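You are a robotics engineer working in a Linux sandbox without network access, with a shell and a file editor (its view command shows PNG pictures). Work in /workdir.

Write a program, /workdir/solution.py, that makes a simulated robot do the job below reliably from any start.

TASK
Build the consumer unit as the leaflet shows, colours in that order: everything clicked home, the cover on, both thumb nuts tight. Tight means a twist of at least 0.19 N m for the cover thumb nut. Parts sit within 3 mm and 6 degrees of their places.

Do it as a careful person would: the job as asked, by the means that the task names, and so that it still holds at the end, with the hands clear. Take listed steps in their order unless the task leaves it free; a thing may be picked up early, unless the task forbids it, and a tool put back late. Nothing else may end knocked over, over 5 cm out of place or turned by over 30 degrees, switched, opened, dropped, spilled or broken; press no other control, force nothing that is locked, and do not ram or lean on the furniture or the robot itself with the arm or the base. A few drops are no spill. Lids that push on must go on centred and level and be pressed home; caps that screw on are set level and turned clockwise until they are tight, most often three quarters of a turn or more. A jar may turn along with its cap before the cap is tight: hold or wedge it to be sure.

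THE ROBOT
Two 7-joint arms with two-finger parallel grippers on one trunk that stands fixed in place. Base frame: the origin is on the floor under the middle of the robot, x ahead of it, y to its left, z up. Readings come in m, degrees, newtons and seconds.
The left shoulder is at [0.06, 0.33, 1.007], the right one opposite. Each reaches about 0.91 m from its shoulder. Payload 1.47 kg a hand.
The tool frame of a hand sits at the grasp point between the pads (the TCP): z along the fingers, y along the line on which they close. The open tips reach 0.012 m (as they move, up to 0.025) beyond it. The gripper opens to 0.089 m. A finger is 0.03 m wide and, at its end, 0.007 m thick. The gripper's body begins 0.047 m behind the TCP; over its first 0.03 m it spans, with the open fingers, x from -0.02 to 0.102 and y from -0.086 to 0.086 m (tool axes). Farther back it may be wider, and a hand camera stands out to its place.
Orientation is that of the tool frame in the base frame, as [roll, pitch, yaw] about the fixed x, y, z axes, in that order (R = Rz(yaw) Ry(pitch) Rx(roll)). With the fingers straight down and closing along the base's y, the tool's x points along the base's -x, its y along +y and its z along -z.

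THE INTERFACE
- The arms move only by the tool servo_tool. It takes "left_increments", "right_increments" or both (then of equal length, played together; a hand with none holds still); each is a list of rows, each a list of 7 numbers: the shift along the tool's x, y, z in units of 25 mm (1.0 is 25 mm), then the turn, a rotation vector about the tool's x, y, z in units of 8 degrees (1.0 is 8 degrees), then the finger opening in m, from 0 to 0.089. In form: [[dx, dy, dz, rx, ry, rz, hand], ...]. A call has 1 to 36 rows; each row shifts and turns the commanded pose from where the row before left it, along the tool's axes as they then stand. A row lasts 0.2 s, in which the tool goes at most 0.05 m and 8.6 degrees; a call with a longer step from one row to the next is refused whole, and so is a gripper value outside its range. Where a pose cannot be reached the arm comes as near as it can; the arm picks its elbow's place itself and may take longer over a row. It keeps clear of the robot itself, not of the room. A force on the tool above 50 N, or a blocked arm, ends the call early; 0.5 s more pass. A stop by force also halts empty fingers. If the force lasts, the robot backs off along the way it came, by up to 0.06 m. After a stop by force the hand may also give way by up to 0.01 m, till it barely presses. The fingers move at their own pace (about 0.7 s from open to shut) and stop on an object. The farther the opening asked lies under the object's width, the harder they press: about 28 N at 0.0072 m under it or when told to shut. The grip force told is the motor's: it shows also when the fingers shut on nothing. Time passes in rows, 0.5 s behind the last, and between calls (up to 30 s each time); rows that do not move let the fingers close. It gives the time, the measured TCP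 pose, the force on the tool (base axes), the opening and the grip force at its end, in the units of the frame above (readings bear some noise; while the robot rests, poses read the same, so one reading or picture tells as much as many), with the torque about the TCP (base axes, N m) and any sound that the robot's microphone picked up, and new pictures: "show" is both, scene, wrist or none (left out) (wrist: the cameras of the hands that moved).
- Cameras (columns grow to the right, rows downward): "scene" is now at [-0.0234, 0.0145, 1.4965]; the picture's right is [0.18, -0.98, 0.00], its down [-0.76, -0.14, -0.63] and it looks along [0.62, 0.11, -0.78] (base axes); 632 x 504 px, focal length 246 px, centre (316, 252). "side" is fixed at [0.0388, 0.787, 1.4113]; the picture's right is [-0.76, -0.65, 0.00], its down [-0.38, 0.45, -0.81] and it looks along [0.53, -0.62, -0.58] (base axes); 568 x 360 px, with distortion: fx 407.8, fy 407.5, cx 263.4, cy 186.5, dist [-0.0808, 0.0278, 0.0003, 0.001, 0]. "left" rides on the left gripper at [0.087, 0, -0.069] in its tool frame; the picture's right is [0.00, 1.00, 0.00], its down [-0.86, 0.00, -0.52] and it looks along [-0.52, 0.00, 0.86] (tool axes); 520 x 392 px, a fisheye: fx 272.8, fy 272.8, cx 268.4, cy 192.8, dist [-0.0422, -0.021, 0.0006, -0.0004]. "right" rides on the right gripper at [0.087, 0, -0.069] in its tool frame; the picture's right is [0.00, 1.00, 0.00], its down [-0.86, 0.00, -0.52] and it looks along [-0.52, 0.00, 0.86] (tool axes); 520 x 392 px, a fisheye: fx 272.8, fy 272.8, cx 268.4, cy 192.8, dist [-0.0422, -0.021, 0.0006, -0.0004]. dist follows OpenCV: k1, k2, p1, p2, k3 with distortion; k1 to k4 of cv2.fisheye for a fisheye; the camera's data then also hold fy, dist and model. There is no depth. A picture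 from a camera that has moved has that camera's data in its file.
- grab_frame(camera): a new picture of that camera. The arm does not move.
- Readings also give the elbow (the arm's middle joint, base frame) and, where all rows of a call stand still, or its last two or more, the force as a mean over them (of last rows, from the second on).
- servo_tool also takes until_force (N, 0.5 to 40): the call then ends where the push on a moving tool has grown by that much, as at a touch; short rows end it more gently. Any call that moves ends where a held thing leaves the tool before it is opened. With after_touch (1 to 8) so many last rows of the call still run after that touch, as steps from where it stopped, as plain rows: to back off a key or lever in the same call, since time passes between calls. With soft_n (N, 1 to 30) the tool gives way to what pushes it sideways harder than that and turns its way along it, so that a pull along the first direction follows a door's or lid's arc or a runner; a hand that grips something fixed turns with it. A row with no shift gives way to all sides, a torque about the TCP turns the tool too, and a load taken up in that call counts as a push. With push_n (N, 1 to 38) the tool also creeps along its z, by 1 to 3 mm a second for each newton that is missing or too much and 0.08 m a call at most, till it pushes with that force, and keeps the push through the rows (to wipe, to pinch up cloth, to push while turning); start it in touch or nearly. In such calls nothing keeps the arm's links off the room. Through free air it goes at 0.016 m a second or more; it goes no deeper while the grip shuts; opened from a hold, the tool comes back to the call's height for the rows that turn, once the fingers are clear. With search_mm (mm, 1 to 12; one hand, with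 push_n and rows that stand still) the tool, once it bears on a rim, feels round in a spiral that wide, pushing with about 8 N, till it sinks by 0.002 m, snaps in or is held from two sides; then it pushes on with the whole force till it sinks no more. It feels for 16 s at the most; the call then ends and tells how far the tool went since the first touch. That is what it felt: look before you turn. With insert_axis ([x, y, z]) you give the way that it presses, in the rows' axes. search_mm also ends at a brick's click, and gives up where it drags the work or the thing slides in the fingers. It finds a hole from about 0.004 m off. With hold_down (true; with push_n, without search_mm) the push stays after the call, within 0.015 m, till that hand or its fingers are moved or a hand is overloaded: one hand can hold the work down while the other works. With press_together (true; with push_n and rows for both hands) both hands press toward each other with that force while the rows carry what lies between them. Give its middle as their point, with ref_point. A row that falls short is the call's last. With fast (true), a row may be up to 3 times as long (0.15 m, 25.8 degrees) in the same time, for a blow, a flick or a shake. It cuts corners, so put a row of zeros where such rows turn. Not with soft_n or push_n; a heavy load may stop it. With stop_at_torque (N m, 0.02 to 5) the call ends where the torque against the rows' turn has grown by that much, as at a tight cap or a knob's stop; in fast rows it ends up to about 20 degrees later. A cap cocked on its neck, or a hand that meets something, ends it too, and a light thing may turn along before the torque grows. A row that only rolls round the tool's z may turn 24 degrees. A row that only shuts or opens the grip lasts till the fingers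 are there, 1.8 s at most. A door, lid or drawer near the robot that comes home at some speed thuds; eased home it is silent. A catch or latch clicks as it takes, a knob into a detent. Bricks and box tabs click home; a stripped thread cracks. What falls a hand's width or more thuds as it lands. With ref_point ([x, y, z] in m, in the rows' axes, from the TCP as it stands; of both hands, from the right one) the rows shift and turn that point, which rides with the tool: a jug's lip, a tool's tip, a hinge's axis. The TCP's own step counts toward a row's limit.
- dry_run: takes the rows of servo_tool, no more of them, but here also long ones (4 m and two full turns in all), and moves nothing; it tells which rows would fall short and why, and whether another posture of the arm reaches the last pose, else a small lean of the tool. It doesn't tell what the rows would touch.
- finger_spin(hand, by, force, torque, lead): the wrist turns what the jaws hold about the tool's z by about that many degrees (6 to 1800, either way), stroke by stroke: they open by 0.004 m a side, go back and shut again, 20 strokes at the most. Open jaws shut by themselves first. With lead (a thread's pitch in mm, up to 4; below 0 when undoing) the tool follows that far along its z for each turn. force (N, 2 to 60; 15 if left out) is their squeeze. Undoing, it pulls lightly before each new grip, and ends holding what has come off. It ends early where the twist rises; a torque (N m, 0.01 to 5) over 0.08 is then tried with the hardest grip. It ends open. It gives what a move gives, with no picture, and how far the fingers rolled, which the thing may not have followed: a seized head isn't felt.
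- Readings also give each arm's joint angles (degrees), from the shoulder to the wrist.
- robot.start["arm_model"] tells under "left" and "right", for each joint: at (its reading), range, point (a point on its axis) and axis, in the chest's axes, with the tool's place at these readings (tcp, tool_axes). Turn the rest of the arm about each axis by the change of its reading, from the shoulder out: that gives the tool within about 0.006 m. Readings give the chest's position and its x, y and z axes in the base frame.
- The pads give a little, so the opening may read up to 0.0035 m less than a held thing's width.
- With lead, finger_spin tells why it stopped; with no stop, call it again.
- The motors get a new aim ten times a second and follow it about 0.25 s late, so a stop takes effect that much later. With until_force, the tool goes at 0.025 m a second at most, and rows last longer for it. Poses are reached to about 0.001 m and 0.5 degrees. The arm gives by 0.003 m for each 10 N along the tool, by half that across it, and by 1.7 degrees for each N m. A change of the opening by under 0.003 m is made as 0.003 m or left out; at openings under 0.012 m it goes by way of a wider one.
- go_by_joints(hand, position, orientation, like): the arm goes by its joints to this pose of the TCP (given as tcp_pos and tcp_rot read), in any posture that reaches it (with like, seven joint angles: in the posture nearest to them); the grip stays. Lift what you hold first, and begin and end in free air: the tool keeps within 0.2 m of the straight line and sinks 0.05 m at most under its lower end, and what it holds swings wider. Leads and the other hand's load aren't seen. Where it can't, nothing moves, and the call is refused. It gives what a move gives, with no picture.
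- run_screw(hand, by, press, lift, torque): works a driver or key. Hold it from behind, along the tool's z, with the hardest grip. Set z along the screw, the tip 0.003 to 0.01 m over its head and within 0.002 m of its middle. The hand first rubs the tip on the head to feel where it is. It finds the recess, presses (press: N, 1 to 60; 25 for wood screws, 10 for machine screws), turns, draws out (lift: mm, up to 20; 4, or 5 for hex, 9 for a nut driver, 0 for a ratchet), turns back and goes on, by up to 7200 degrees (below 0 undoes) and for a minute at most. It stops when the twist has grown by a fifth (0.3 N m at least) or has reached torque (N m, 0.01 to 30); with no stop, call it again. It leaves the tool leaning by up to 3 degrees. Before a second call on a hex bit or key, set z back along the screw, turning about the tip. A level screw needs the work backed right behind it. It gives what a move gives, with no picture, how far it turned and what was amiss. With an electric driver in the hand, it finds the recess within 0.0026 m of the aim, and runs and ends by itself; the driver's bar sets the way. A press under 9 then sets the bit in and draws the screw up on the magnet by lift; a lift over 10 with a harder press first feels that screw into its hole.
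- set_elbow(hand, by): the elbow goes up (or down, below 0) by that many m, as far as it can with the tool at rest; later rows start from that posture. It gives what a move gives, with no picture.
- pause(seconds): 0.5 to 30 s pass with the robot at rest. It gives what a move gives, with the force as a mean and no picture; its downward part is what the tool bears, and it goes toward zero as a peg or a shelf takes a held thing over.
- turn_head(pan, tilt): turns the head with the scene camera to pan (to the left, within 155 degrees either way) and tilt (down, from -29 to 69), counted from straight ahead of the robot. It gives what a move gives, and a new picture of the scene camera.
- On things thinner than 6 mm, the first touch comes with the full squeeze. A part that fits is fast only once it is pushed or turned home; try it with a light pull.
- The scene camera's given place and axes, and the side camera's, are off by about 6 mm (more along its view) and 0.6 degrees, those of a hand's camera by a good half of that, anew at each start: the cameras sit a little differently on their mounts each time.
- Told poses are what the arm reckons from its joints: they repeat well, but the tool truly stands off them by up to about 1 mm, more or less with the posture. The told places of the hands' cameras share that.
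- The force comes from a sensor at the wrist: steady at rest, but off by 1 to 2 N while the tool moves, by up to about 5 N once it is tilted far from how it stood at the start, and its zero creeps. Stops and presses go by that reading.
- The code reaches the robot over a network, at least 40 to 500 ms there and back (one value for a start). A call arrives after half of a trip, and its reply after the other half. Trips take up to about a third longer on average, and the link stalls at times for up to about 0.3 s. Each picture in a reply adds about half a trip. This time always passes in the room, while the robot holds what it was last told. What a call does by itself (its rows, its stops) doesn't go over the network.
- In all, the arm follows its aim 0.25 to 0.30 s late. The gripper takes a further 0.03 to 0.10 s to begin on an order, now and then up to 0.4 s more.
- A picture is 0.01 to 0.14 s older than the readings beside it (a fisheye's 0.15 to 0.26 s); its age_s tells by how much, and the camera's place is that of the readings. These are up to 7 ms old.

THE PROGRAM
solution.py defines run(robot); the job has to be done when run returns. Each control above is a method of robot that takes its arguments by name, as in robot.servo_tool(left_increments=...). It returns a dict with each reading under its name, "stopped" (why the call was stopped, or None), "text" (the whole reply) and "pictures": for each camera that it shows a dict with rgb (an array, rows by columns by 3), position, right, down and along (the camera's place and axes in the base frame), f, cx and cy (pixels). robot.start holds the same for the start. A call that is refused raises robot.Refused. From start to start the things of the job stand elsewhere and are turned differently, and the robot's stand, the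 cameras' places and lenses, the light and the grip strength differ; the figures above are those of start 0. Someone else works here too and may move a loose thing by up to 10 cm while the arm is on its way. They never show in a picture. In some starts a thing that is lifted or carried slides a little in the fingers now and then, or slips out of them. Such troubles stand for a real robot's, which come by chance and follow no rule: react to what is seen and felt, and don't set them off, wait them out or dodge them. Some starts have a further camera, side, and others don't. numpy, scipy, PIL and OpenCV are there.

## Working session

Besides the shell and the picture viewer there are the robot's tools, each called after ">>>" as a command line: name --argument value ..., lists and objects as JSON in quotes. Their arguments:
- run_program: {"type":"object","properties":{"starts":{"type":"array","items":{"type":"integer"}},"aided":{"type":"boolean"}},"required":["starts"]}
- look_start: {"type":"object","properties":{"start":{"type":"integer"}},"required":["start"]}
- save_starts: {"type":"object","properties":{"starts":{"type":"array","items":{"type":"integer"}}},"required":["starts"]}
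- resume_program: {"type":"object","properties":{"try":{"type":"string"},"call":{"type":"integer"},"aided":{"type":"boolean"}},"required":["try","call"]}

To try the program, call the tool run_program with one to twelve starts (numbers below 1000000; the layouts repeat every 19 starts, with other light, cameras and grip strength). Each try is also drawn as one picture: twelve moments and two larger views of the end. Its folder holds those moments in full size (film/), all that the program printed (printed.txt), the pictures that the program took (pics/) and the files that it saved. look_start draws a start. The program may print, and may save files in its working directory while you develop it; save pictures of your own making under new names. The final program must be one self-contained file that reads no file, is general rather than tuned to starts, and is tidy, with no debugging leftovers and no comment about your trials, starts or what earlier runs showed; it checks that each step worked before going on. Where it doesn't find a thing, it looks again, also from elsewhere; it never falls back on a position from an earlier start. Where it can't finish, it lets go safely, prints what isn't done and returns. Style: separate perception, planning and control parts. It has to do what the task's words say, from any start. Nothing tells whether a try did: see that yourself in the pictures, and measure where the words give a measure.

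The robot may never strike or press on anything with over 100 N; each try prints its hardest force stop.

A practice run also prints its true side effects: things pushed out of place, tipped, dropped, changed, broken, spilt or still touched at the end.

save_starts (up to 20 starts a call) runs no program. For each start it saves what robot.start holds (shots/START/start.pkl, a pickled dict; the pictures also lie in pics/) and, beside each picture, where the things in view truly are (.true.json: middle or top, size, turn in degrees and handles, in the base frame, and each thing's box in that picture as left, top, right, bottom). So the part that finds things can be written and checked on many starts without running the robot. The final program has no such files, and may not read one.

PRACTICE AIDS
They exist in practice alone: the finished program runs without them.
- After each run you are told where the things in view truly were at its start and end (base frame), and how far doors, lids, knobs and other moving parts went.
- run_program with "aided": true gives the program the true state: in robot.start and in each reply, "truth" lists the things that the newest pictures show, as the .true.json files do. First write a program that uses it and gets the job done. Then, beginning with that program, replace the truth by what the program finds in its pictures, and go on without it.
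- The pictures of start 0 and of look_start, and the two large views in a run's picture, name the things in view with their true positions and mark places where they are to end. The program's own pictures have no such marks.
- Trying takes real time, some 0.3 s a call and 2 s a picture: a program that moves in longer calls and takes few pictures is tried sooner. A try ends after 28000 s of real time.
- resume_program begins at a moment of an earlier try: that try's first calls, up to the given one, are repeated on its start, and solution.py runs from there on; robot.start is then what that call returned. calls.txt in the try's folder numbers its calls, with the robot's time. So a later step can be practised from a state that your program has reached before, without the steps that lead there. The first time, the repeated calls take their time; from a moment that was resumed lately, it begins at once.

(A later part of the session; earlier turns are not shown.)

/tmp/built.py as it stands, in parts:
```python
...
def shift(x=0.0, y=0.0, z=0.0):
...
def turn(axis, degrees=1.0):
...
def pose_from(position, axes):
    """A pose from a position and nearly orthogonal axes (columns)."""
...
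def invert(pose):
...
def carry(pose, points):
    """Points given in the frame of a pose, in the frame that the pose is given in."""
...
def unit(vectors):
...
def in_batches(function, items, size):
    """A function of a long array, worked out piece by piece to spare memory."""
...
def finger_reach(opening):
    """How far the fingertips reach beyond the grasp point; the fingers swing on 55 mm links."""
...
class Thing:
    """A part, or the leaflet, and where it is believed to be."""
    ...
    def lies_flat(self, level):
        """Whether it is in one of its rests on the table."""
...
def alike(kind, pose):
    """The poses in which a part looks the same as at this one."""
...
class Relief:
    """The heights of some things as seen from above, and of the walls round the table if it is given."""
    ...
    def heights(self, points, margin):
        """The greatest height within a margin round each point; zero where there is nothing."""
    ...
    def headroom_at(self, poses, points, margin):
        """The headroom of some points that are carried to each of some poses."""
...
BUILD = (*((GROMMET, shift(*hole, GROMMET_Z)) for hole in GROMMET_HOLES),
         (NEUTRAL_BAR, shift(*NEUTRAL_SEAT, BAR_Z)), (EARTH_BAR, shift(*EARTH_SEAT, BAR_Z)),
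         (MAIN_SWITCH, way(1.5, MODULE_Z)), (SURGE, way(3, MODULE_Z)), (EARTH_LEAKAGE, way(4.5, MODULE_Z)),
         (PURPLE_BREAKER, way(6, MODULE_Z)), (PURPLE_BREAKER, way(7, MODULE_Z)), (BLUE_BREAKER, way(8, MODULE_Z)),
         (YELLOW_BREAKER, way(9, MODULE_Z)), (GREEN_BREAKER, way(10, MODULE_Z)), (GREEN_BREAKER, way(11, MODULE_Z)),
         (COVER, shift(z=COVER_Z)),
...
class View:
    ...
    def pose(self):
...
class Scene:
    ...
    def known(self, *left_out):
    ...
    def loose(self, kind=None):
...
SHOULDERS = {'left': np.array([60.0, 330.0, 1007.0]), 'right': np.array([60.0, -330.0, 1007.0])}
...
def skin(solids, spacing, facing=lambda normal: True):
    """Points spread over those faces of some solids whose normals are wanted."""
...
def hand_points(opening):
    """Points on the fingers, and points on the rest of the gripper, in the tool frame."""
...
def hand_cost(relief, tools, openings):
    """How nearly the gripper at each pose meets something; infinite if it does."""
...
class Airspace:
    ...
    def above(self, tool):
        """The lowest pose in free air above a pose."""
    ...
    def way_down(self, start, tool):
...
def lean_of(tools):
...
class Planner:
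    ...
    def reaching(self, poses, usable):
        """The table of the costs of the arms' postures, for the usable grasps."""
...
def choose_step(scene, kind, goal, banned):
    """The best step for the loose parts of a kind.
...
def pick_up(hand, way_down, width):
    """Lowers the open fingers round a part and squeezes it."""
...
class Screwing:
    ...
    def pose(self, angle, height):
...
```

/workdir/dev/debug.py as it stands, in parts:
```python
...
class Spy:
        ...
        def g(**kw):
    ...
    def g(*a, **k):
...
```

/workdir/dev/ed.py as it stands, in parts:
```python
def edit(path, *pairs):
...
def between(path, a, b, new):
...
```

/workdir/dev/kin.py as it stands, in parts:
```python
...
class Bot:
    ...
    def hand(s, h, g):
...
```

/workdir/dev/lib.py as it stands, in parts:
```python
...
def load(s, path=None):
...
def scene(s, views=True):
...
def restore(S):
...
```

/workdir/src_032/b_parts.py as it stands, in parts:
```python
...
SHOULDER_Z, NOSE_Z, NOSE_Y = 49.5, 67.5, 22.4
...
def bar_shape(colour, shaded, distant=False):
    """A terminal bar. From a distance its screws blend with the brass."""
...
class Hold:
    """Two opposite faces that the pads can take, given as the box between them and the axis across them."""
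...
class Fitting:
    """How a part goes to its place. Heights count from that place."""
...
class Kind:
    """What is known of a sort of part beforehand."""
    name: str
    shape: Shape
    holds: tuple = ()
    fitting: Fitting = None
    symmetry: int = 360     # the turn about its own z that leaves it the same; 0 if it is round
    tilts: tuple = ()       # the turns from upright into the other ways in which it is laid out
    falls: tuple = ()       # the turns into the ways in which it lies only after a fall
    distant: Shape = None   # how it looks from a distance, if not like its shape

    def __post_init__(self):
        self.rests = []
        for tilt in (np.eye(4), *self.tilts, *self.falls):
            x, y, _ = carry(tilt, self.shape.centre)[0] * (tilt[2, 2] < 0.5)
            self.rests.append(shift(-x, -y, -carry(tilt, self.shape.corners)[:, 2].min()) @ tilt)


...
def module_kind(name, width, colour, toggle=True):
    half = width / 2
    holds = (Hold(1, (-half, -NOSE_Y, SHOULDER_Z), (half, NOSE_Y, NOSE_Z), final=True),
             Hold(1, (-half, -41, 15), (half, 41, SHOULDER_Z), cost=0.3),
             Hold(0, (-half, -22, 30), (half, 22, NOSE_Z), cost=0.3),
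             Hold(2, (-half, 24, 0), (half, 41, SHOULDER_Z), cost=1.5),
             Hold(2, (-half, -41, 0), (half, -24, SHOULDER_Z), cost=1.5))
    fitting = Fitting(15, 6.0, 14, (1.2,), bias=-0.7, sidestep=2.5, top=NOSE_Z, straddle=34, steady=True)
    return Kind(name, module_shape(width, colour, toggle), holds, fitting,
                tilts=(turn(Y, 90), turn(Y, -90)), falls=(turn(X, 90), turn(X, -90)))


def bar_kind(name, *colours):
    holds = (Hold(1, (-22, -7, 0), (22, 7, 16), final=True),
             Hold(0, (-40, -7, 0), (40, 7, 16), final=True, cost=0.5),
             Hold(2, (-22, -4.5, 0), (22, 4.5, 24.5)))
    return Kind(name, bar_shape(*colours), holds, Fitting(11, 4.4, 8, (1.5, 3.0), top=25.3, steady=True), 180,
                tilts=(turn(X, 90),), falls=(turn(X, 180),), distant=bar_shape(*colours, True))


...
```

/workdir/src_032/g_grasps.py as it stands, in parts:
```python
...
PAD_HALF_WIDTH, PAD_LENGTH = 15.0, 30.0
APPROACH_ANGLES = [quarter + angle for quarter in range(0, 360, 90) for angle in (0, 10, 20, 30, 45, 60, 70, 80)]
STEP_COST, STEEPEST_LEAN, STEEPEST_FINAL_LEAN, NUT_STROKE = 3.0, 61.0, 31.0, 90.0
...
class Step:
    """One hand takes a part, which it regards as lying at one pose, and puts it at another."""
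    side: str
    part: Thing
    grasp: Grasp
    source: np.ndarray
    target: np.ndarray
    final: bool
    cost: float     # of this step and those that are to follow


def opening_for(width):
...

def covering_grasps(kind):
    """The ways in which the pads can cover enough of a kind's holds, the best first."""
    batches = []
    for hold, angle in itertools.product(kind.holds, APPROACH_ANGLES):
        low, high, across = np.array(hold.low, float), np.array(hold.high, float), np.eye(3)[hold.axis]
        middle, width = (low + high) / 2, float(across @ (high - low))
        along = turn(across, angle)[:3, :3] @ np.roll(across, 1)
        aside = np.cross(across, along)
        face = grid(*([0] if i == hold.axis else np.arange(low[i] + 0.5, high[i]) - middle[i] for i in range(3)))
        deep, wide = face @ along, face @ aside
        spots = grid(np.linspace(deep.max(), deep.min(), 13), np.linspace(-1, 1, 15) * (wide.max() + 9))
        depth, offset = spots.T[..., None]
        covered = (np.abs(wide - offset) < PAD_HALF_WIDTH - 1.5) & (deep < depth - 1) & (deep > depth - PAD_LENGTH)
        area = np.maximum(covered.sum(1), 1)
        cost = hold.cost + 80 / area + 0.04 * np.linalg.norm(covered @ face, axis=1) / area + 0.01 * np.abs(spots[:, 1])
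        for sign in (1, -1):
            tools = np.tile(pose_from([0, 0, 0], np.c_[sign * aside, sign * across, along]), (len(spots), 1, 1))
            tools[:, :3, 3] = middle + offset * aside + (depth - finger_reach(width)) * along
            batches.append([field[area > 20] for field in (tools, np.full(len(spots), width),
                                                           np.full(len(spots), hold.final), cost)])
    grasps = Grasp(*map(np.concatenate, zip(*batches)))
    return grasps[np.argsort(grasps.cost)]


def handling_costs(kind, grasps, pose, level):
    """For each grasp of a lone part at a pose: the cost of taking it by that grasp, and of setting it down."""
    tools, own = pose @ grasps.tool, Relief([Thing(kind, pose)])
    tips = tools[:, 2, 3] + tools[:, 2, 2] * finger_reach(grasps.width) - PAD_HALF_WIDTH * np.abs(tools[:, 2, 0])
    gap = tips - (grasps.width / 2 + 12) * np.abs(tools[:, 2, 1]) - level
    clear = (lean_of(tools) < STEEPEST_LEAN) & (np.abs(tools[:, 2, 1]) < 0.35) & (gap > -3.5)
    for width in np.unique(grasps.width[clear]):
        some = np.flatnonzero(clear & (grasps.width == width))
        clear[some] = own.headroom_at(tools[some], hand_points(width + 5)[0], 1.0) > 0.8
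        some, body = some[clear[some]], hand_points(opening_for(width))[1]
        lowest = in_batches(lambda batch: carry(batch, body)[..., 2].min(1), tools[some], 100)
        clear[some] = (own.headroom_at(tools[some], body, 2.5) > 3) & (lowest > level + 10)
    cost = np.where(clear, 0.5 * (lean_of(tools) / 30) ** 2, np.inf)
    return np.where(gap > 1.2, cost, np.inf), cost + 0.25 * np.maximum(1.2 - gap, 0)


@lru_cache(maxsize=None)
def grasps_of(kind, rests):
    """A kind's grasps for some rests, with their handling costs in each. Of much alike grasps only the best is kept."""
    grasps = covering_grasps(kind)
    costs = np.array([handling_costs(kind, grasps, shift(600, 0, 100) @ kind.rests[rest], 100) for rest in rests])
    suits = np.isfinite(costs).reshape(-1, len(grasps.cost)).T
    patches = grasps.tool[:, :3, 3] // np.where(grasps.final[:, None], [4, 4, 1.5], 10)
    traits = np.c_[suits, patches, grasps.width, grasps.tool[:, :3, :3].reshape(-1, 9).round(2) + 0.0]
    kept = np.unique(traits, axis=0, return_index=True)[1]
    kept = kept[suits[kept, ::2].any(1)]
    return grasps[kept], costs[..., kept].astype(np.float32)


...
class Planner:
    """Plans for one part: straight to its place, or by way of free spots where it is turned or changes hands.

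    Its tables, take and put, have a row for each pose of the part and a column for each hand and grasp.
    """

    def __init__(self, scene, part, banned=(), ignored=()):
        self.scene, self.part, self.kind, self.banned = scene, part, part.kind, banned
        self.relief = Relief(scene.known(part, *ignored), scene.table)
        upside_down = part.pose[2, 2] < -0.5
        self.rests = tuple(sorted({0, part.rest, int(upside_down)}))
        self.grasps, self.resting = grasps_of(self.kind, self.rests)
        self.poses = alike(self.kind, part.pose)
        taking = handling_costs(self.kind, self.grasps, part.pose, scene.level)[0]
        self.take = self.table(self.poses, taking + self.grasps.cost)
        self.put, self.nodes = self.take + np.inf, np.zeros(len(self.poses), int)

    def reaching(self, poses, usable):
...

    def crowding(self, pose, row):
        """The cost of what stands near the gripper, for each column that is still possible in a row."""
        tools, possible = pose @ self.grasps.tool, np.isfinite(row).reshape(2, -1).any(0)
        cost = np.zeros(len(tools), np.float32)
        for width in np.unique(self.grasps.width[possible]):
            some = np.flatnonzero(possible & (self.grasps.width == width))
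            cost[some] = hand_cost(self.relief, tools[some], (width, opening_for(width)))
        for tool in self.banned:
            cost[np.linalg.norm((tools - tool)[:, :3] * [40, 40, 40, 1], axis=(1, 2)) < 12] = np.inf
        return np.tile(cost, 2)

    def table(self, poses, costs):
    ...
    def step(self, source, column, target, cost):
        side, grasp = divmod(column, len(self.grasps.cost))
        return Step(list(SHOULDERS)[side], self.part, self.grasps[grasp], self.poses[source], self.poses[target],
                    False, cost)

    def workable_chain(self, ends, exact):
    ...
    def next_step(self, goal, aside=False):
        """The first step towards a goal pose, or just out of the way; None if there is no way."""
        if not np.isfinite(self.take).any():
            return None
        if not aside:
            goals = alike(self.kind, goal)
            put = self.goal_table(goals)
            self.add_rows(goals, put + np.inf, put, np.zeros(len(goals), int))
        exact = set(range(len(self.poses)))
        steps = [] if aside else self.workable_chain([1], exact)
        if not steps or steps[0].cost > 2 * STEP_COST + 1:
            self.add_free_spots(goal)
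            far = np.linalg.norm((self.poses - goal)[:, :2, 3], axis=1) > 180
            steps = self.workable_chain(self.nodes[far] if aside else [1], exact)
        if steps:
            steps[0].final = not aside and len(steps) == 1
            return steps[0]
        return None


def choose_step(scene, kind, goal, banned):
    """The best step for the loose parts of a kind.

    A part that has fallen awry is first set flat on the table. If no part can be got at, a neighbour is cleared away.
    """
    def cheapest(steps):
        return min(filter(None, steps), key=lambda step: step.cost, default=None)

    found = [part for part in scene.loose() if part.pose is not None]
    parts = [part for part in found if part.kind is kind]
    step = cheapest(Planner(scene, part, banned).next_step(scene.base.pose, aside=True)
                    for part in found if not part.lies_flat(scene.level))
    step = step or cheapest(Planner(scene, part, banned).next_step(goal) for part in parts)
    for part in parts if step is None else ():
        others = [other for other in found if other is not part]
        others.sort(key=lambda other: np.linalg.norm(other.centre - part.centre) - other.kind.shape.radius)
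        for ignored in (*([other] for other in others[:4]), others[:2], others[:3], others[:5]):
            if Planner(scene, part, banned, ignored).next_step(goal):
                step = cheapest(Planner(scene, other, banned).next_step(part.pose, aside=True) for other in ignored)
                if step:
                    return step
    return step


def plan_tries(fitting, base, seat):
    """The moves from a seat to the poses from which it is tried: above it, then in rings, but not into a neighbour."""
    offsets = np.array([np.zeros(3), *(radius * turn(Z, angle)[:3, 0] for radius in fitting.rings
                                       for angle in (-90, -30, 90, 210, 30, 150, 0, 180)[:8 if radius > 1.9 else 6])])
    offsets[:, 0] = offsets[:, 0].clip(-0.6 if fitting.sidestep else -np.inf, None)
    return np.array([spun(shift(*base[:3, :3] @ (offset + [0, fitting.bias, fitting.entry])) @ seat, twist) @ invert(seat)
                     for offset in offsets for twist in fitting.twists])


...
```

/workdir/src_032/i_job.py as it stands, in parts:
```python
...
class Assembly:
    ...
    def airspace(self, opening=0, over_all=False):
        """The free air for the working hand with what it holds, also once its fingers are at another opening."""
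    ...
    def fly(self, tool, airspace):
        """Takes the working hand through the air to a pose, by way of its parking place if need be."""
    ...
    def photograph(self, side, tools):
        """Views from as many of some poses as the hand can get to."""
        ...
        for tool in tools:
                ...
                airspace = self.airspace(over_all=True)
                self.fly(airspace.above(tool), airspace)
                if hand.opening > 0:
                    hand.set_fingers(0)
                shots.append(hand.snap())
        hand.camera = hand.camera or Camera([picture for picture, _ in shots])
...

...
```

```bash
cd /workdir && export OMP_NUM_THREADS=1 OPENBLAS_NUM_THREADS=1 && cat > dev/mc_fall.py <<'E'
"""Makes plausible poses of parts that have fallen on or near the unit."""
exec(open('/workdir/dev/lib.py').read())
rng = np.random.default_rng(1); out = []
def settle(kind, rel, level, xy):
    pts = skin(kind.shape.solids, 4) - kind.shape.centre
    def drop(P):
        P = P.copy(); P[:, 2, 3] = 0; q = carry(P, pts)
        P[:, 2, 3] = (np.maximum(rel.heights(q, 0.01), level) - q[..., 2]).max(1); return P
    P = pose_from([*xy, 0], Rotation.random(random_state=rng).as_matrix()); P = drop(P[None])[0]
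    for s in np.geomspace(1, 0.08, 70):
        T = np.tile(P, (24, 1, 1)); T[1:, :3, :3] = Rotation.from_rotvec(rng.normal(0, 5 * s, (23, 3)) * [1, 1, 0.4], degrees=True).as_matrix() @ P[:3, :3]
        T[1:, :2, 3] += rng.normal(0, 1.5 * s, (23, 2)); T = drop(T)
        P = T[(T[:, 2, 3] + 0.15 * np.linalg.norm((T - P)[:, :2, 3], axis=1)).argmin()]
    return P @ shift(*-kind.shape.centre)
while len(out) < 140:
    lay = rng.integers(19); sc = scene(lay, False); stage = rng.choice([0, 2, 3, 4, 4, 5, 6, 7, 8, 9, 10, 11, 12, 14, 16])
    for p, (k, pl) in zip(sc.parts[:stage], BUILD): p.pose, p.fitted = sc.base.pose @ pl, True
    part = sc.parts[stage]; rel = Relief(sc.known(part))
    xy = sc.base.pose[:2, 3] + rng.uniform(-1, 1, 2) * [115, 165]
    part.pose = settle(part.kind, rel, sc.level, xy)
    if part.lies_flat(sc.level): continue
    rests = np.array(part.kind.rests); part.pose = max(alike(part.kind, part.pose), key=lambda twin: (rests[:, 2, :3] @ twin[2, :3]).max())
    out.append(dict(lay=lay, stage=stage, table=sc.table, level=sc.level, things=[(t.pose, t.fitted) for t in (sc.base, sc.leaflet, *sc.parts)], hands={}))
pickle.dump(out, open('/workdir/data/falls.pkl', 'wb'))
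E
time python dev/mc_fall.py
cat > dev/mc_plan.py <<'E'
exec(open('/workdir/dev/lib.py').read())
F = pickle.load(open('/workdir/data/falls.pkl', 'rb')); sel = eval(sys.argv[1]); bad = []
for i in sel:
    S = F[i]; sc, _ = restore(S); p = sc.parts[S['stage']]; t = time.time()
    st = choose_step(sc, p.kind, sc.base.pose @ BUILD[S['stage']][1], [])
    loc = invert(sc.base.pose) @ p.pose
    if st is None: bad.append(i)
    print(i, p.kind.name, S['stage'], carry(loc, p.kind.shape.centre)[0].round(), loc[2, :3], 'NO PLAN' if st is None else f'{st.side} w{st.grasp.width:.0f} lean {lean_of(st.source @ st.grasp.tool):.0f} c{st.cost:.1f} {"" if st.part is p else "other"}', '%.0fs' % (time.time() - t), flush=True)
print(len(bad), bad)
E
(python dev/mc_plan.py "range(0,70)" > /tmp/mc0.txt &  python dev/mc_plan.py "range(70,140)" > /tmp/mc1.txt; wait) ; grep -h "NO PLAN" /tmp/mc0.txt /tmp/mc1.txt; tail -qn1 /tmp/mc0.txt /tmp/mc1.txt
```

```text
1 earth bar 3 [-103.   87.   31.] [-0.21  0.85  0.48] NO PLAN 1s
5 yellow breaker 10 [77. 13. 26.] [ 0.97  0.21 -0.09] NO PLAN 1s
7 earth bar 3 [-74. -43.  22.] [-0.16  0.92 -0.36] NO PLAN 0s
8 surge module 5 [-17. -70.  33.] [-0.93 -0.24 -0.29] NO PLAN 1s
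14 earth bar 3 [-88.  80.  35.] [ 0.25  0.92 -0.32] NO PLAN 0s
16 yellow breaker 10 [54. -7. 54.] [ 0.48 -0.43 -0.77] NO PLAN 1s
19 main switch 4 [-101.   95.   54.] [ 0.84 -0.26 -0.48] NO PLAN 1s
22 purple breaker 8 [-43.  51.  58.] [-0.73  0.28  0.63] NO PLAN 0s
23 earth bar 3 [ 84. 124.  27.] [ 0.33 -0.35  0.88] NO PLAN 0s
25 surge module 5 [-74.  81.  47.] [-0.01 -0.69 -0.72] NO PLAN 2s
31 purple breaker 8 [90. 18. 50.] [ 0.28 -0.36 -0.89] NO PLAN 1s
33 main switch 4 [ 6. 81. 47.] [-0.98  0.12  0.15] NO PLAN 1s
34 neutral bar 2 [152.  64.  29.] [-0.43  0.72  0.54] NO PLAN 0s
38 main switch 4 [12. 63. 62.] [-0.   -0.01 -1.  ] NO PLAN 1s
43 main switch 4 [22. 95. 44.] [ 0.97 -0.21  0.11] NO PLAN 0s
45 neutral bar 2 [-104.  -58.   20.] [0. 0. 1.] NO PLAN 2s
46 main switch 4 [-129.  -97.   67.] [-0.69  0.09 -0.71] NO PLAN 0s
48 purple breaker 8 [172.  45.  23.] [ 0.9   0.18 -0.39] NO PLAN 0s
51 purple breaker 8 [ 34. 105.  53.] [-0.17 -0.31 -0.94] NO PLAN 0s
54 green breaker 12 [-76.  73.  40.] [-0.98 -0.15  0.15] NO PLAN 0s
58 surge module 5 [-142.   48.   53.] [-0.44  0.21  0.87] NO PLAN 1s
60 purple breaker 8 [-123.  111.   27.] [-0.85  0.16 -0.5 ] NO PLAN 0s
63 main switch 4 [-69. 122.  32.] [-0.9  -0.3  -0.32] NO PLAN 0s
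64 blue breaker 9 [-32.  -8.  97.] [ 0.95  0.28 -0.12] NO PLAN 0s
65 earth bar 3 [-129.   52.   27.] [-0.25  0.95  0.19] NO PLAN 0s
67 main switch 4 [-157.  -57.   53.] [-0.96 -0.29  0.07] NO PLAN 0s
71 earth leakage module 6 [ 17. -98.  42.] [0.96 0.25 0.09] NO PLAN 1s
74 surge module 5 [-150.  116.   27.] [ 0.93 -0.17  0.34] NO PLAN 1s
76 main switch 4 [140.  90.  60.] [-0.04  0.17  0.98] NO PLAN 1s
80 blue breaker 9 [-43.  30.  75.] [ 0.7  -0.41 -0.58] NO PLAN 1s
83 main switch 4 [-58. -34.  59.] [-0.09  0.99  0.09] NO PLAN 1s
85 surge module 5 [17. 96. 60.] [-0.07  0.06 -1.  ] NO PLAN 0s
86 purple breaker 8 [ 12. -53.  45.] [-0.36  0.65 -0.67] NO PLAN 1s
88 green breaker 12 [45. 64. 55.] [ 0.72  0.39 -0.57] NO PLAN 1s
90 yellow breaker 10 [-66. -60.  69.] [ 0.59 -0.69  0.41] NO PLAN 1s
91 blue breaker 9 [-31.  56.  51.] [-0.75 -0.66  0.05] NO PLAN 1s
95 earth leakage module 6 [-53.  88.  67.] [ 0.22 -0.11  0.97] NO PLAN 0s
96 purple breaker 8 [-25. -71.  55.] [-0.6   0.59 -0.53] NO PLAN 1s
101 earth bar 3 [103. -92.  36.] [ 0.55  0.76 -0.34] NO PLAN 0s
102 earth leakage module 6 [-137. -119.   36.] [ 0.93 -0.17  0.33] NO PLAN 0s
109 purple breaker 8 [ -60. -116.   25.] [-0.89 -0.32 -0.34] NO PLAN 0s
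110 yellow breaker 10 [   2. -118.   24.] [ 0.9  -0.3  -0.32] NO PLAN 1s
111 purple breaker 8 [-50.  -5.  96.] [ 0.95 -0.09  0.28] NO PLAN 0s
116 purple breaker 8 [34. 38. 31.] [-0.89 -0.19 -0.41] NO PLAN 0s
119 blue breaker 9 [-142. -109.   27.] [ 0.84  0.37 -0.4 ] NO PLAN 1s
121 green breaker 12 [164.   8.  26.] [-0.9   0.39 -0.21] NO PLAN 1s
124 main switch 4 [-174.   70.   38.] [ 0.    0.73 -0.68] NO PLAN 2s
128 surge module 5 [-92. -76.  65.] [0.66 0.49 0.56] NO PLAN 0s
129 neutral bar 2 [104.  45.  15.] [ 0.    0.97 -0.24] NO PLAN 1s
130 surge module 5 [-145.   -9.   46.] [ 0.45  0.85 -0.28] NO PLAN 1s
132 yellow breaker 10 [130.  60.  72.] [ 0.82  0.44 -0.36] NO PLAN 0s
133 blue breaker 9 [  75. -115.   25.] [-0.88  0.34 -0.35] NO PLAN 0s
137 earth leakage module 6 [-170.   11.   32.] [ 0.86 -0.15 -0.48] NO PLAN 0s
26 [1, 5, 7, 8, 14, 16, 19, 22, 23, 25, 31, 33, 34, 38, 43, 45, 46, 48, 51, 54, 58, 60, 63, 64, 65, 67]
27 [71, 74, 76, 80, 83, 85, 86, 88, 90, 91, 95, 96, 101, 102, 109, 110, 111, 116, 119, 121, 124, 128, 129, 130, 132, 133, 137]
real	0m10.076s
user	0m9.881s
sys	0m0.115s
```

```bash
cd /workdir && export OMP_NUM_THREADS=1 OPENBLAS_NUM_THREADS=1 && cat dev/ed.py && cat > /tmp/e1.py <<'E'
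exec(open('dev/ed.py').read())
edit('g_grasps.py',
'''    cost: float     # of this step and those that are to follow
''', '''    cost: float     # of this step and those that are to follow
    run_up: float   # how far the fingers come in along their own length
''',
'''def handling_costs(kind, grasps, pose, level):
    """For each grasp of a lone part at a pose: the cost of taking it by that grasp, and of setting it down."""
    tools, own = pose @ grasps.tool, Relief([Thing(kind, pose)])
    tips = tools[:, 2, 3] + tools[:, 2, 2] * finger_reach(grasps.width) - PAD_HALF_WIDTH * np.abs(tools[:, 2, 0])
    gap = tips - (grasps.width / 2 + 12) * np.abs(tools[:, 2, 1]) - level
    clear = (lean_of(tools) < STEEPEST_LEAN) & (np.abs(tools[:, 2, 1]) < 0.35) & (gap > -3.5)
    for width in np.unique(grasps.width[clear]):
        some = np.flatnonzero(clear & (grasps.width == width))
        clear[some] = own.headroom_at(tools[some], hand_points(width + 5)[0], 1.0) > 0.8
        some, body = some[clear[some]], hand_points(opening_for(width))[1]
        lowest = in_batches(lambda batch: carry(batch, body)[..., 2].min(1), tools[some], 100)
        clear[some] = (own.headroom_at(tools[some], body, 2.5) > 3) & (lowest > level + 10)
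''', '''def handling_costs(kind, grasps, pose, level, run_up=0.0):
    """For each grasp of a lone part at a pose: the cost of taking it by that grasp, and of setting it down.

    The hand comes straight down, to the grasp itself or to where its run-up along the fingers begins.
    """
    tools, own = pose @ grasps.tool, Relief([Thing(kind, pose)])
    tips = tools[:, 2, 3] + tools[:, 2, 2] * finger_reach(grasps.width) - PAD_HALF_WIDTH * np.abs(tools[:, 2, 0])
    gap, starts = tips - (grasps.width / 2 + 12) * np.abs(tools[:, 2, 1]) - level, tools @ shift(z=-run_up)
    clear = (lean_of(tools) < STEEPEST_LEAN) & (gap > -3.5)
    for width in np.unique(grasps.width[clear]):
        some = np.flatnonzero(clear & (grasps.width == width))
        clear[some] = own.headroom_at(starts[some], hand_points(width + 5)[0], 1.0) > 0.8
        some, body = some[clear[some]], hand_points(opening_for(width))[1]
        lowest = in_batches(lambda batch: carry(batch, body)[..., 2].min(1), tools[some], 100)
        clear[some] = (own.headroom_at(starts[some], body, 2.5) > 3) & (lowest > level + 10)
''',
'''def grasps_of(kind, rests):
    """A kind's grasps for some rests, with their handling costs in each. Of much alike grasps only the best is kept."""
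''', '''def grasps_of(kind, rests, grain):
    """A kind's grasps for some rests, with their handling costs in each. Of much alike grasps only the best is kept."""
''',
'''[4, 4, 1.5], 10)''', '''[4, 4, 1.5], grain)''',
'''    Its tables, take and put, have a row for each pose of the part and a column for each hand and grasp.
    """

''', '''    Its tables, take and put, have a row for each pose of the part and a column for each hand and grasp.
    """
    run_up, grain = 0.0, 10

''',
'''        upside_down = part.pose[2, 2] < -0.5
        self.rests = tuple(sorted({0, part.rest, int(upside_down)}))
        self.grasps, self.resting = grasps_of(self.kind, self.rests)
        self.poses = alike(self.kind, part.pose)
        taking = handling_costs(self.kind, self.grasps, part.pose, scene.level)[0]
        self.take = self.table(self.poses, taking + self.grasps.cost)
        self.put, self.nodes = self.take + np.inf, np.zeros(len(self.poses), int)
''', '''        self.rests, self.poses = self.useful_rests(), alike(self.kind, part.pose)
        self.grasps, self.resting = grasps_of(self.kind, self.rests, self.grain)
        self.take = np.vstack([self.taking(pose) for pose in self.poses])
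        self.put, self.nodes = self.take + np.inf, np.zeros(len(self.poses), int)

    def useful_rests(self):
        upside_down = self.part.pose[2, 2] < -0.5
        return tuple(sorted({0, self.part.rest, int(upside_down)}))

    def taking(self, pose):
        """The row of the costs of taking the part where it lies."""
        handling = handling_costs(self.kind, self.grasps, pose, self.scene.level, self.run_up)[0]
        return self.table(pose[None], handling + self.grasps.cost)
''',
'''                    False, cost)
''', '''                    False, cost, self.run_up)
''',
'''def choose_step(scene, kind, goal, banned):
''', '''class Rescue(Planner):
    """Plans how a part that has fallen awry is set flat on the table, by any grasp that the fingers can get in to."""
    run_up, grain = 45.0, 4

    def useful_rests(self):
        return tuple(range(len(self.kind.rests)))

    def taking(self, pose):
        row = super().taking(pose)
        for share in (1, 2 / 3, 1 / 3):
            row = row + self.crowding(pose, row, share * self.run_up) / 3
        return row

    def next_step(self, goal, aside=True):
        take = self.take.reshape(len(self.poses), len(SHOULDERS), -1)
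        best = np.argsort(take.min((0, 1)))[:150]
        self.grasps, self.resting = self.grasps[best], self.resting[..., best]
        self.resting[1:, 1] += 1
        self.take = take[..., best].reshape(len(self.poses), -1)
        self.put = self.take + np.inf
        return super().next_step(self.scene.base.pose, aside=True)


def choose_step(scene, kind, goal, banned):
''',
'''    def crowding(self, pose, row):
        """The cost of what stands near the gripper, for each column that is still possible in a row."""
''', '''    def crowding(self, pose, row, back=0.0):
        """The cost of what stands near the gripper, drawn back so far, for each column that is still possible in a row."""
''',
'''hand_cost(self.relief, tools[some], (width''', '''hand_cost(self.relief, tools[some] @ shift(z=-back), (width''',
)
between('g_grasps.py', '''    found = [part for part in scene.loose() if part.pose is not None]''', '''def plan_tries(''', '''    def planner(part, ignored=()):
        return (Planner if part.lies_flat(scene.level) else Rescue)(scene, part, banned, ignored)

    found = [part for part in scene.loose() if part.pose is not None]
    awry = [part for part in found if not part.lies_flat(scene.level)]
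    parts = [part for part in found if part.kind is kind]
    step = cheapest(planner(part).next_step(goal) for part in awry)
    step = step or cheapest(planner(part).next_step(goal) for part in parts if part not in awry)
    for part in parts if step is None else ():
        others = [other for other in found if other is not part]
        others.sort(key=lambda other: np.linalg.norm(other.centre - part.centre) - other.kind.shape.radius)
        for ignored in (*([other] for other in others[:4]), others[:2], others[:3], others[:5]):
            if planner(part, ignored).next_step(goal):
                step = cheapest(planner(other).next_step(part.pose, aside=True) for other in ignored)
                if step:
                    return step
    return step


''')
edit('i_job.py', '''        self.fly(airspace.above(tool), airspace)
        self.held = step
        pick_up(hand, airspace.way_down(hand.aim, tool), grasp.width)
''', '''        ready = tool @ shift(z=-step.run_up)
        self.fly(airspace.above(ready), airspace)
        self.held = step
        pick_up(hand, [*airspace.way_down(hand.aim, ready), tool], grasp.width)
''')
E
python /tmp/e1.py; (timeout 500 python dev/mc_plan.py "[1, 5, 7, 8, 14, 16, 19, 22, 23, 25, 31, 33, 34, 38, 43, 45, 46, 48, 51, 54, 58, 60, 63, 64, 65, 67]" > /tmp/mc0.txt 2>&1 &  timeout 500 python dev/mc_plan.py "[71, 74, 76, 80, 83, 85, 86, 88, 90, 91, 95, 96, 101, 102, 109, 110, 111, 116, 119, 121, 124, 128, 129, 130, 132, 133, 137]" > /tmp/mc1.txt 2>&1; wait) ; cat /tmp/mc0.txt /tmp/mc1.txt
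```

```text
def edit(path, *pairs):
    p = '/workdir/src/' + path if not path.startswith('/') else path
    s = open(p).read()
    for a, b in zip(pairs[::2], pairs[1::2]):
        assert s.count(a) == 1, (s.count(a), a)
        s = s.replace(a, b)
    open(p, 'w').write(s)
def between(path, a, b, new):
    p = '/workdir/src/' + path; s = open(p).read(); i = s.index(a); j = s.index(b, i + 1) if b else len(s)
    open(p, 'w').write(s[:i] + new + s[j:])
1 earth bar 3 [-103.   87.   31.] [-0.21  0.85  0.48] NO PLAN 2s
5 yellow breaker 10 [77. 13. 26.] [ 0.97  0.21 -0.09] right w45 lean 19 c8.5  3s
7 earth bar 3 [-74. -43.  22.] [-0.16  0.92 -0.36] left w24 lean 21 c6.8  1s
8 surge module 5 [-17. -70.  33.] [-0.93 -0.24 -0.29] left w82 lean 16 c6.8  3s
14 earth bar 3 [-88.  80.  35.] [ 0.25  0.92 -0.32] left w24 lean 24 c8.2  1s
16 yellow breaker 10 [54. -7. 54.] [ 0.48 -0.43 -0.77] right w82 lean 37 c7.5  1s
19 main switch 4 [-101.   95.   54.] [ 0.84 -0.26 -0.48] left w82 lean 25 c7.6  3s
22 purple breaker 8 [-43.  51.  58.] [-0.73  0.28  0.63] left w45 lean 33 c5.9  2s
23 earth bar 3 [ 84. 124.  27.] [ 0.33 -0.35  0.88] left w80 lean 60 c10.3  1s
25 surge module 5 [-74.  81.  47.] [-0.01 -0.69 -0.72] left w50 lean 49 c9.5  1s
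31 purple breaker 8 [90. 18. 50.] [ 0.28 -0.36 -0.89] right w18 lean 59 c8.8  1s
33 main switch 4 [ 6. 81. 47.] [-0.98  0.12  0.15] left w45 lean 7 c6.8  1s
34 neutral bar 2 [152.  64.  29.] [-0.43  0.72  0.54] left w80 lean 49 c10.4  1s
38 main switch 4 [12. 63. 62.] [-0.   -0.01 -1.  ] left w35 lean 46 c9.3  1s
43 main switch 4 [22. 95. 44.] [ 0.97 -0.21  0.11] left w45 lean 54 c7.3  1s
45 neutral bar 2 [-104.  -58.   20.] [0. 0. 1.] NO PLAN 3s
46 main switch 4 [-129.  -97.   67.] [-0.69  0.09 -0.71] left w82 lean 26 c6.7  1s
48 purple breaker 8 [172.  45.  23.] [ 0.9   0.18 -0.39] right w82 lean 17 c6.4  1s
51 purple breaker 8 [ 34. 105.  53.] [-0.17 -0.31 -0.94] left w18 lean 43 c12.4  1s
54 green breaker 12 [-76.  73.  40.] [-0.98 -0.15  0.15] left w50 lean 37 c10.8  3s
58 surge module 5 [-142.   48.   53.] [-0.44  0.21  0.87] left w82 lean 13 c6.3  1s
60 purple breaker 8 [-123.  111.   27.] [-0.85  0.16 -0.5 ] left w82 lean 31 c10.6  1s
63 main switch 4 [-69. 122.  32.] [-0.9  -0.3  -0.32] left w82 lean 30 c8.3  1s
64 blue breaker 9 [-32.  -8.  97.] [ 0.95  0.28 -0.12] left w82 lean 21 c7.3  2s
65 earth bar 3 [-129.   52.   27.] [-0.25  0.95  0.19] left w80 lean 17 c8.3  1s
67 main switch 4 [-157.  -57.   53.] [-0.96 -0.29  0.07] left w82 lean 18 c6.9  1s
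2 [1, 45]
71 earth leakage module 6 [ 17. -98.  42.] [0.96 0.25 0.09] left w82 lean 16 c6.6  4s
74 surge module 5 [-150.  116.   27.] [ 0.93 -0.17  0.34] NO PLAN 9s
76 main switch 4 [140.  90.  60.] [-0.04  0.17  0.98] right w45 lean 20 c6.5  3s
80 blue breaker 9 [-43.  30.  75.] [ 0.7  -0.41 -0.58] left w50 lean 45 c9.2  2s
83 main switch 4 [-58. -34.  59.] [-0.09  0.99  0.09] left w35 lean 7 c6.3  1s
85 surge module 5 [17. 96. 60.] [-0.07  0.06 -1.  ] left w82 lean 56 c9.6  1s
86 purple breaker 8 [ 12. -53.  45.] [-0.36  0.65 -0.67] right w50 lean 44 c9.5  2s
88 green breaker 12 [45. 64. 55.] [ 0.72  0.39 -0.57] right w50 lean 52 c9.1  3s
90 yellow breaker 10 [-66. -60.  69.] [ 0.59 -0.69  0.41] left w45 lean 49 c7.1  3s
91 blue breaker 9 [-31.  56.  51.] [-0.75 -0.66  0.05] left w50 lean 28 c8.5  1s
95 earth leakage module 6 [-53.  88.  67.] [ 0.22 -0.11  0.97] right w82 lean 33 c7.2  1s
96 purple breaker 8 [-25. -71.  55.] [-0.6   0.59 -0.53] left w82 lean 38 c7.8  1s
101 earth bar 3 [103. -92.  36.] [ 0.55  0.76 -0.34] right w24 lean 25 c7.6  1s
102 earth leakage module 6 [-137. -119.   36.] [ 0.93 -0.17  0.33] NO PLAN 10s
109 purple breaker 8 [ -60. -116.   25.] [-0.89 -0.32 -0.34] right w82 lean 21 c6.9  1s
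110 yellow breaker 10 [   2. -118.   24.] [ 0.9  -0.3  -0.32] right w82 lean 20 c6.6  1s
111 purple breaker 8 [-50.  -5.  96.] [ 0.95 -0.09  0.28] left w45 lean 8 c6.2  1s
116 purple breaker 8 [34. 38. 31.] [-0.89 -0.19 -0.41] left w82 lean 18 c7.1  1s
119 blue breaker 9 [-142. -109.   27.] [ 0.84  0.37 -0.4 ] left w82 lean 26 c7.1  1s
121 green breaker 12 [164.   8.  26.] [-0.9   0.39 -0.21] right w82 lean 23 c6.1  1s
124 main switch 4 [-174.   70.   38.] [ 0.    0.73 -0.68] NO PLAN 7s
128 surge module 5 [-92. -76.  65.] [0.66 0.49 0.56] left w45 lean 41 c5.8  2s
129 neutral bar 2 [104.  45.  15.] [ 0.    0.97 -0.24] NO PLAN 2s
130 surge module 5 [-145.   -9.   46.] [ 0.45  0.85 -0.28] left w50 lean 35 c10.0  1s
132 yellow breaker 10 [130.  60.  72.] [ 0.82  0.44 -0.36] right w82 lean 35 c6.5  1s
133 blue breaker 9 [  75. -115.   25.] [-0.88  0.34 -0.35] left w82 lean 23 c7.0  1s
137 earth leakage module 6 [-170.   11.   32.] [ 0.86 -0.15 -0.48] left w82 lean 12 c6.9  1s
4 [74, 102, 124, 129]
```

```bash
cd /workdir && export OMP_NUM_THREADS=1 OPENBLAS_NUM_THREADS=1 && cat > /tmp/t2.py <<'E'
exec(open('/workdir/dev/lib.py').read())
F = pickle.load(open('/workdir/data/falls.pkl', 'rb'))
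for i in eval(sys.argv[1]):
    S = F[i]; sc, _ = restore(S); p = sc.parts[S['stage']]
    R = Rescue(sc, p); g = R.grasps
    print(i, p.kind.name, p.centre, len(g.cost), 'take', np.isfinite(R.take).sum())
    for pose in R.poses:
        h = handling_costs(p.kind, g, pose, sc.level, 45)[0]; ok = np.isfinite(h)
        r = R.reaching(pose[None], ok)[0]; rr = np.isfinite(r).reshape(2, -1).any(0)
        c = R.crowding(pose, np.tile(h, 2))[:len(h)]; cc = np.isfinite(c) & ok
        tools = pose @ g.tool
        for w in np.unique(g.width):
            m = g.width == w
            if not (ok & m).any(): print('   w', w, 'none; min lean', lean_of(tools[m]).min().round()); continue
            body = R.relief.headroom_at(tools[ok & m], hand_points(opening_for(w))[1], 6); fing = R.relief.headroom_at(tools[ok & m], np.vstack([hand_points(o)[0] for o in (w, opening_for(w))]), 1.0)
            print('   w', w, 'handling', (ok & m).sum(), 'reach', (rr & m).sum(), 'crowd', (cc & m).sum(), 'both', (cc & rr & m).sum(), 'body ok', (body > 4).sum(), 'fingers ok', (fing > 1).sum(), 'best', np.minimum(body - 4, fing - 1).max().round(1))
E
python /tmp/t2.py "[1,45,74,102,124,129]"
```

```text
1 earth bar [732.57 238.1  770.86] 5995 take 0
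   w 14.0 none; min lean 58.0
   w 24.5 handling 356 reach 283 crowd 0 both 0 body ok 282 fingers ok 0 best -3.6
   w 80.0 handling 643 reach 283 crowd 0 both 0 body ok 573 fingers ok 0 best -3.8
   w 14.0 none; min lean 58.0
   w 24.5 none; min lean 104.0
   w 80.0 handling 186 reach 26 crowd 0 both 0 body ok 166 fingers ok 0 best -3.8
45 neutral bar [637.73 139.24 760.28] 5995 take 0
   w 14.0 handling 1030 reach 998 crowd 0 both 0 body ok 107 fingers ok 0 best -10.1
   w 24.5 none; min lean 90.0
   w 80.0 handling 805 reach 494 crowd 0 both 0 body ok 300 fingers ok 0 best -4.4
   w 14.0 handling 1030 reach 998 crowd 0 both 0 body ok 109 fingers ok 0 best -8.9
   w 24.5 none; min lean 90.0
   w 80.0 handling 805 reach 509 crowd 0 both 0 body ok 294 fingers ok 0 best -4.4
74 surge module [811.43 234.57 766.52] 14160 take 442
   w 17.6 none; min lean 68.0
   w 44.8 handling 743 reach 521 crowd 460 both 254 body ok 510 fingers ok 550 best 17.6
   w 49.5 handling 381 reach 0 crowd 342 both 0 body ok 356 fingers ok 362 best 41.1
   w 82.0 handling 890 reach 295 crowd 645 both 197 body ok 715 fingers ok 785 best 109.1
102 earth leakage module [576.07 221.76 776.25] 16037 take 1531
   w 35.3 none; min lean 68.0
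   w 44.8 handling 860 reach 449 crowd 71 both 40 body ok 378 fingers ok 78 best 32.3
   w 49.5 handling 785 reach 471 crowd 724 both 412 body ok 748 fingers ok 761 best 756.4
   w 82.0 handling 1737 reach 1148 crowd 1336 both 954 body ok 1336 fingers ok 1712 best 86.4
124 main switch [764.69 209.12 777.55] 16037 take 604
   w 35.3 handling 814 reach 0 crowd 469 both 0 body ok 692 fingers ok 534 best 115.4
   w 44.8 none; min lean 54.0
   w 49.5 handling 975 reach 384 crowd 924 both 374 body ok 924 fingers ok 975 best 27.9
   w 82.0 handling 6 reach 3 crowd 6 both 3 body ok 6 fingers ok 6 best 8.4
129 neutral bar [740.17  31.19 755.19] 5995 take 0
   w 14.0 none; min lean 76.0
   w 24.5 handling 371 reach 269 crowd 0 both 0 body ok 28 fingers ok 0 best -8.9
   w 80.0 handling 692 reach 269 crowd 0 both 0 body ok 262 fingers ok 0 best -4.8
   w 14.0 none; min lean 76.0
   w 24.5 none; min lean 119.0
   w 80.0 handling 169 reach 0 crowd 0 both 0 body ok 0 fingers ok 0 best -7.6
```

```bash
cd /workdir && export OMP_NUM_THREADS=1 OPENBLAS_NUM_THREADS=1 && cat > /tmp/e2.py <<'E'
exec(open('dev/ed.py').read())
edit('g_grasps.py',
'''def covering_grasps(kind):
    """The ways in which the pads can cover enough of a kind's holds, the best first."""
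    batches = []
    for hold, angle in itertools.product(kind.holds, APPROACH_ANGLES):
''', '''def covering_grasps(holds):
    """The ways in which the pads can cover enough of some holds, the best first."""
    batches = []
    for hold, angle in itertools.product(holds, APPROACH_ANGLES):
''',
'''def grasps_of(kind, rests, grain):
''', '''def grasps_of(kind, rests, awry):
''',
'''    grasps = covering_grasps(kind)
''', '''    grasps = covering_grasps(kind.holds + kind.spare_holds * awry)
''',
'''[4, 4, 1.5], grain)''', '''[4, 4, 1.5], 4 if awry else 10)''',
'''    run_up, grain = 0.0, 10
''', '''    run_up = 0.0
''',
'''    run_up, grain = 45.0, 4
''', '''    run_up = 45.0
''',
'''grasps_of(self.kind, self.rests, self.grain)''', '''grasps_of(self.kind, self.rests, self.run_up > 0)''',
'''            far = np.linalg.norm((self.poses - goal)[:, :2, 3], axis=1) > 180
''', '''            far = (np.linalg.norm((self.poses - goal)[:, :2, 3], axis=1) > 180) & (self.nodes > 0)
''')
edit('b_parts.py',
'''    distant: Shape = None   # how''', '''    spare_holds: tuple = () # further holds, for when it lies awry
    distant: Shape = None   # how''',
'''tilts=(turn(Y, 90), turn(Y, -90)), falls=(turn(X, 90), turn(X, -90)))''',
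'''tilts=(turn(Y, 90), turn(Y, -90)), falls=(turn(X, 90), turn(X, -90)), spare_holds=sides)''',
'''    fitting = Fitting(15, 6.0''', '''    sides = tuple(Hold(0, (-half, y, 5), (half, y + 23, SHOULDER_Z), cost=1.0) for y in (-41, 18))
    fitting = Fitting(15, 6.0''',
'''    return Kind(name, bar_shape(*colours), holds,''', '''    spares = (Hold(1, (-37, -4.2, 17), (37, 4.2, 24), cost=1.0), Hold(0, (-37, -4.2, 17), (37, 4.2, 24), cost=1.0),
              *(Hold(1, (x, -7, 0), (x + 18, 7, 16), cost=1.0) for x in (-40, 22)),
              *(Hold(2, (x, -4.5, 0), (x + 15, 4.5, 24.5), cost=1.0) for x in (-37, 22)))
    return Kind(name, bar_shape(*colours), holds,''',
'''falls=(turn(X, 180),), distant''', '''falls=(turn(X, 180),), spare_holds=spares, distant''')
E
python /tmp/e2.py; (python dev/mc_plan.py "range(0,70)" > /tmp/mc0.txt &  python dev/mc_plan.py "range(70,140)" > /tmp/mc1.txt; wait) ; grep -h "NO PLAN\|other" /tmp/mc0.txt /tmp/mc1.txt; tail -qn1 /tmp/mc0.txt /tmp/mc1.txt; grep -h "grommet\|nut\|blank" /tmp/mc?.txt | head -40
```

```text
41 earth bar 3 [168.  43.   7.] [-0.    1.   -0.09] right w45 lean 0 c4.8 other 5s
105 blanking plate 16 [-63. 113.   9.] [-1.    0.   -0.02] right w28 lean 10 c8.5 other 1s
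108 thumb nut 14 [-156.  -24.   12.] [-1.   -0.06 -0.  ] left w24 lean 0 c3.8 other 2s
112 thumb nut 14 [-64. 113.  12.] [-1.    0.07  0.  ] left w24 lean 0 c3.8 other 2s
129 neutral bar 2 [104.  45.  15.] [ 0.    0.97 -0.24] NO PLAN 1s
138 blanking plate 16 [ 16. -51.  77.] [-1.    0.   -0.07] right w28 lean 0 c4.3 other 0s
0 []
1 [129]
9 thumb nut 14 [-25.  70.  75.] [ 0.  0. -1.] left w24 lean 20 c7.7  1s
10 cable grommet 0 [102.   7.  31.] [-0.73  0.04  0.68] left w27 lean 29 c6.8  2s
12 cable grommet 0 [59. 41. 21.] [-0.86 -0.06  0.51] left w27 lean 39 c6.8  1s
18 blanking plate 16 [-52. -74.  77.] [-1. -0. -0.] left w28 lean 0 c6.9  1s
20 cable grommet 0 [-63.  63.  22.] [-0.71 -0.06 -0.7 ] left w27 lean 16 c7.3  1s
26 blanking plate 16 [161.  29.  10.] [-1.   -0.07 -0.05] right w28 lean 5 c7.2  1s
28 cable grommet 0 [-45. -46.  19.] [ 0. -0. -1.] left w27 lean 10 c6.4  2s
29 thumb nut 14 [-102.   66.   75.] [-0. -0.  1.] left w24 lean 0 c4.9  4s
32 thumb nut 14 [-92. -50.  75.] [-0.  0. -1.] left w24 lean 0 c7.1  1s
47 blanking plate 16 [38. 36. 78.] [-0.  0.  1.] right w17 lean 10 c5.7  1s
53 blanking plate 16 [ 24. -63.  78.] [ 0.  0. -1.] left w17 lean 0 c5.8  1s
55 blanking plate 16 [118.  59.  91.] [-0.96  0.   -0.3 ] left w28 lean 27 c8.7  1s
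61 cable grommet 0 [ 61. -78.  21.] [-0.86  0.06  0.51] left w27 lean 32 c14.1  1s
68 blanking plate 16 [ 7.  5. 91.] [-1.   -0.01 -0.03] left w28 lean 8 c7.6  0s
69 thumb nut 14 [20. -6. 94.] [-1.    0.07 -0.01] right w24 lean 4 c6.8  1s
73 cable grommet 0 [ 7. 19. 21.] [-0.86  0.06  0.51] left w27 lean 3 c9.9  1s
75 cable grommet 0 [ 33. -46.  21.] [-1.   -0.07  0.  ] left w27 lean 4 c6.5  1s
79 thumb nut 14 [ -1. -47.  81.] [-1.    0.07  0.  ] left w24 lean 19 c7.7  1s
93 cable grommet 0 [ 88. -46.  21.] [-0.86  0.06  0.51] right w27 lean 10 c7.4  1s
97 blanking plate 16 [55. 26. 77.] [-1.  0. -0.] left w51 lean 10 c8.3  1s
105 blanking plate 16 [-63. 113.   9.] [-1.    0.   -0.02] right w28 lean 10 c8.5 other 1s
108 thumb nut 14 [-156.  -24.   12.] [-1.   -0.06 -0.  ] left w24 lean 0 c3.8 other 2s
112 thumb nut 14 [-64. 113.  12.] [-1.    0.07  0.  ] left w24 lean 0 c3.8 other 2s
114 blanking plate 16 [  79. -101.   91.] [ 0.   -0.81  0.59] left w17 lean 9 c7.2  1s
122 cable grommet 0 [ 27. -11.  30.] [0.05 0.   1.  ] left w27 lean 7 c5.3  3s
123 blanking plate 16 [-89.  69.  78.] [ 0. -0. -1.] left w17 lean 10 c5.9  1s
138 blanking plate 16 [ 16. -51.  77.] [-1.    0.   -0.07] right w28 lean 0 c4.3 other 0s
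139 blanking plate 16 [ 88. -39.  78.] [-0.  0. -1.] left w17 lean 0 c7.2  1s
```

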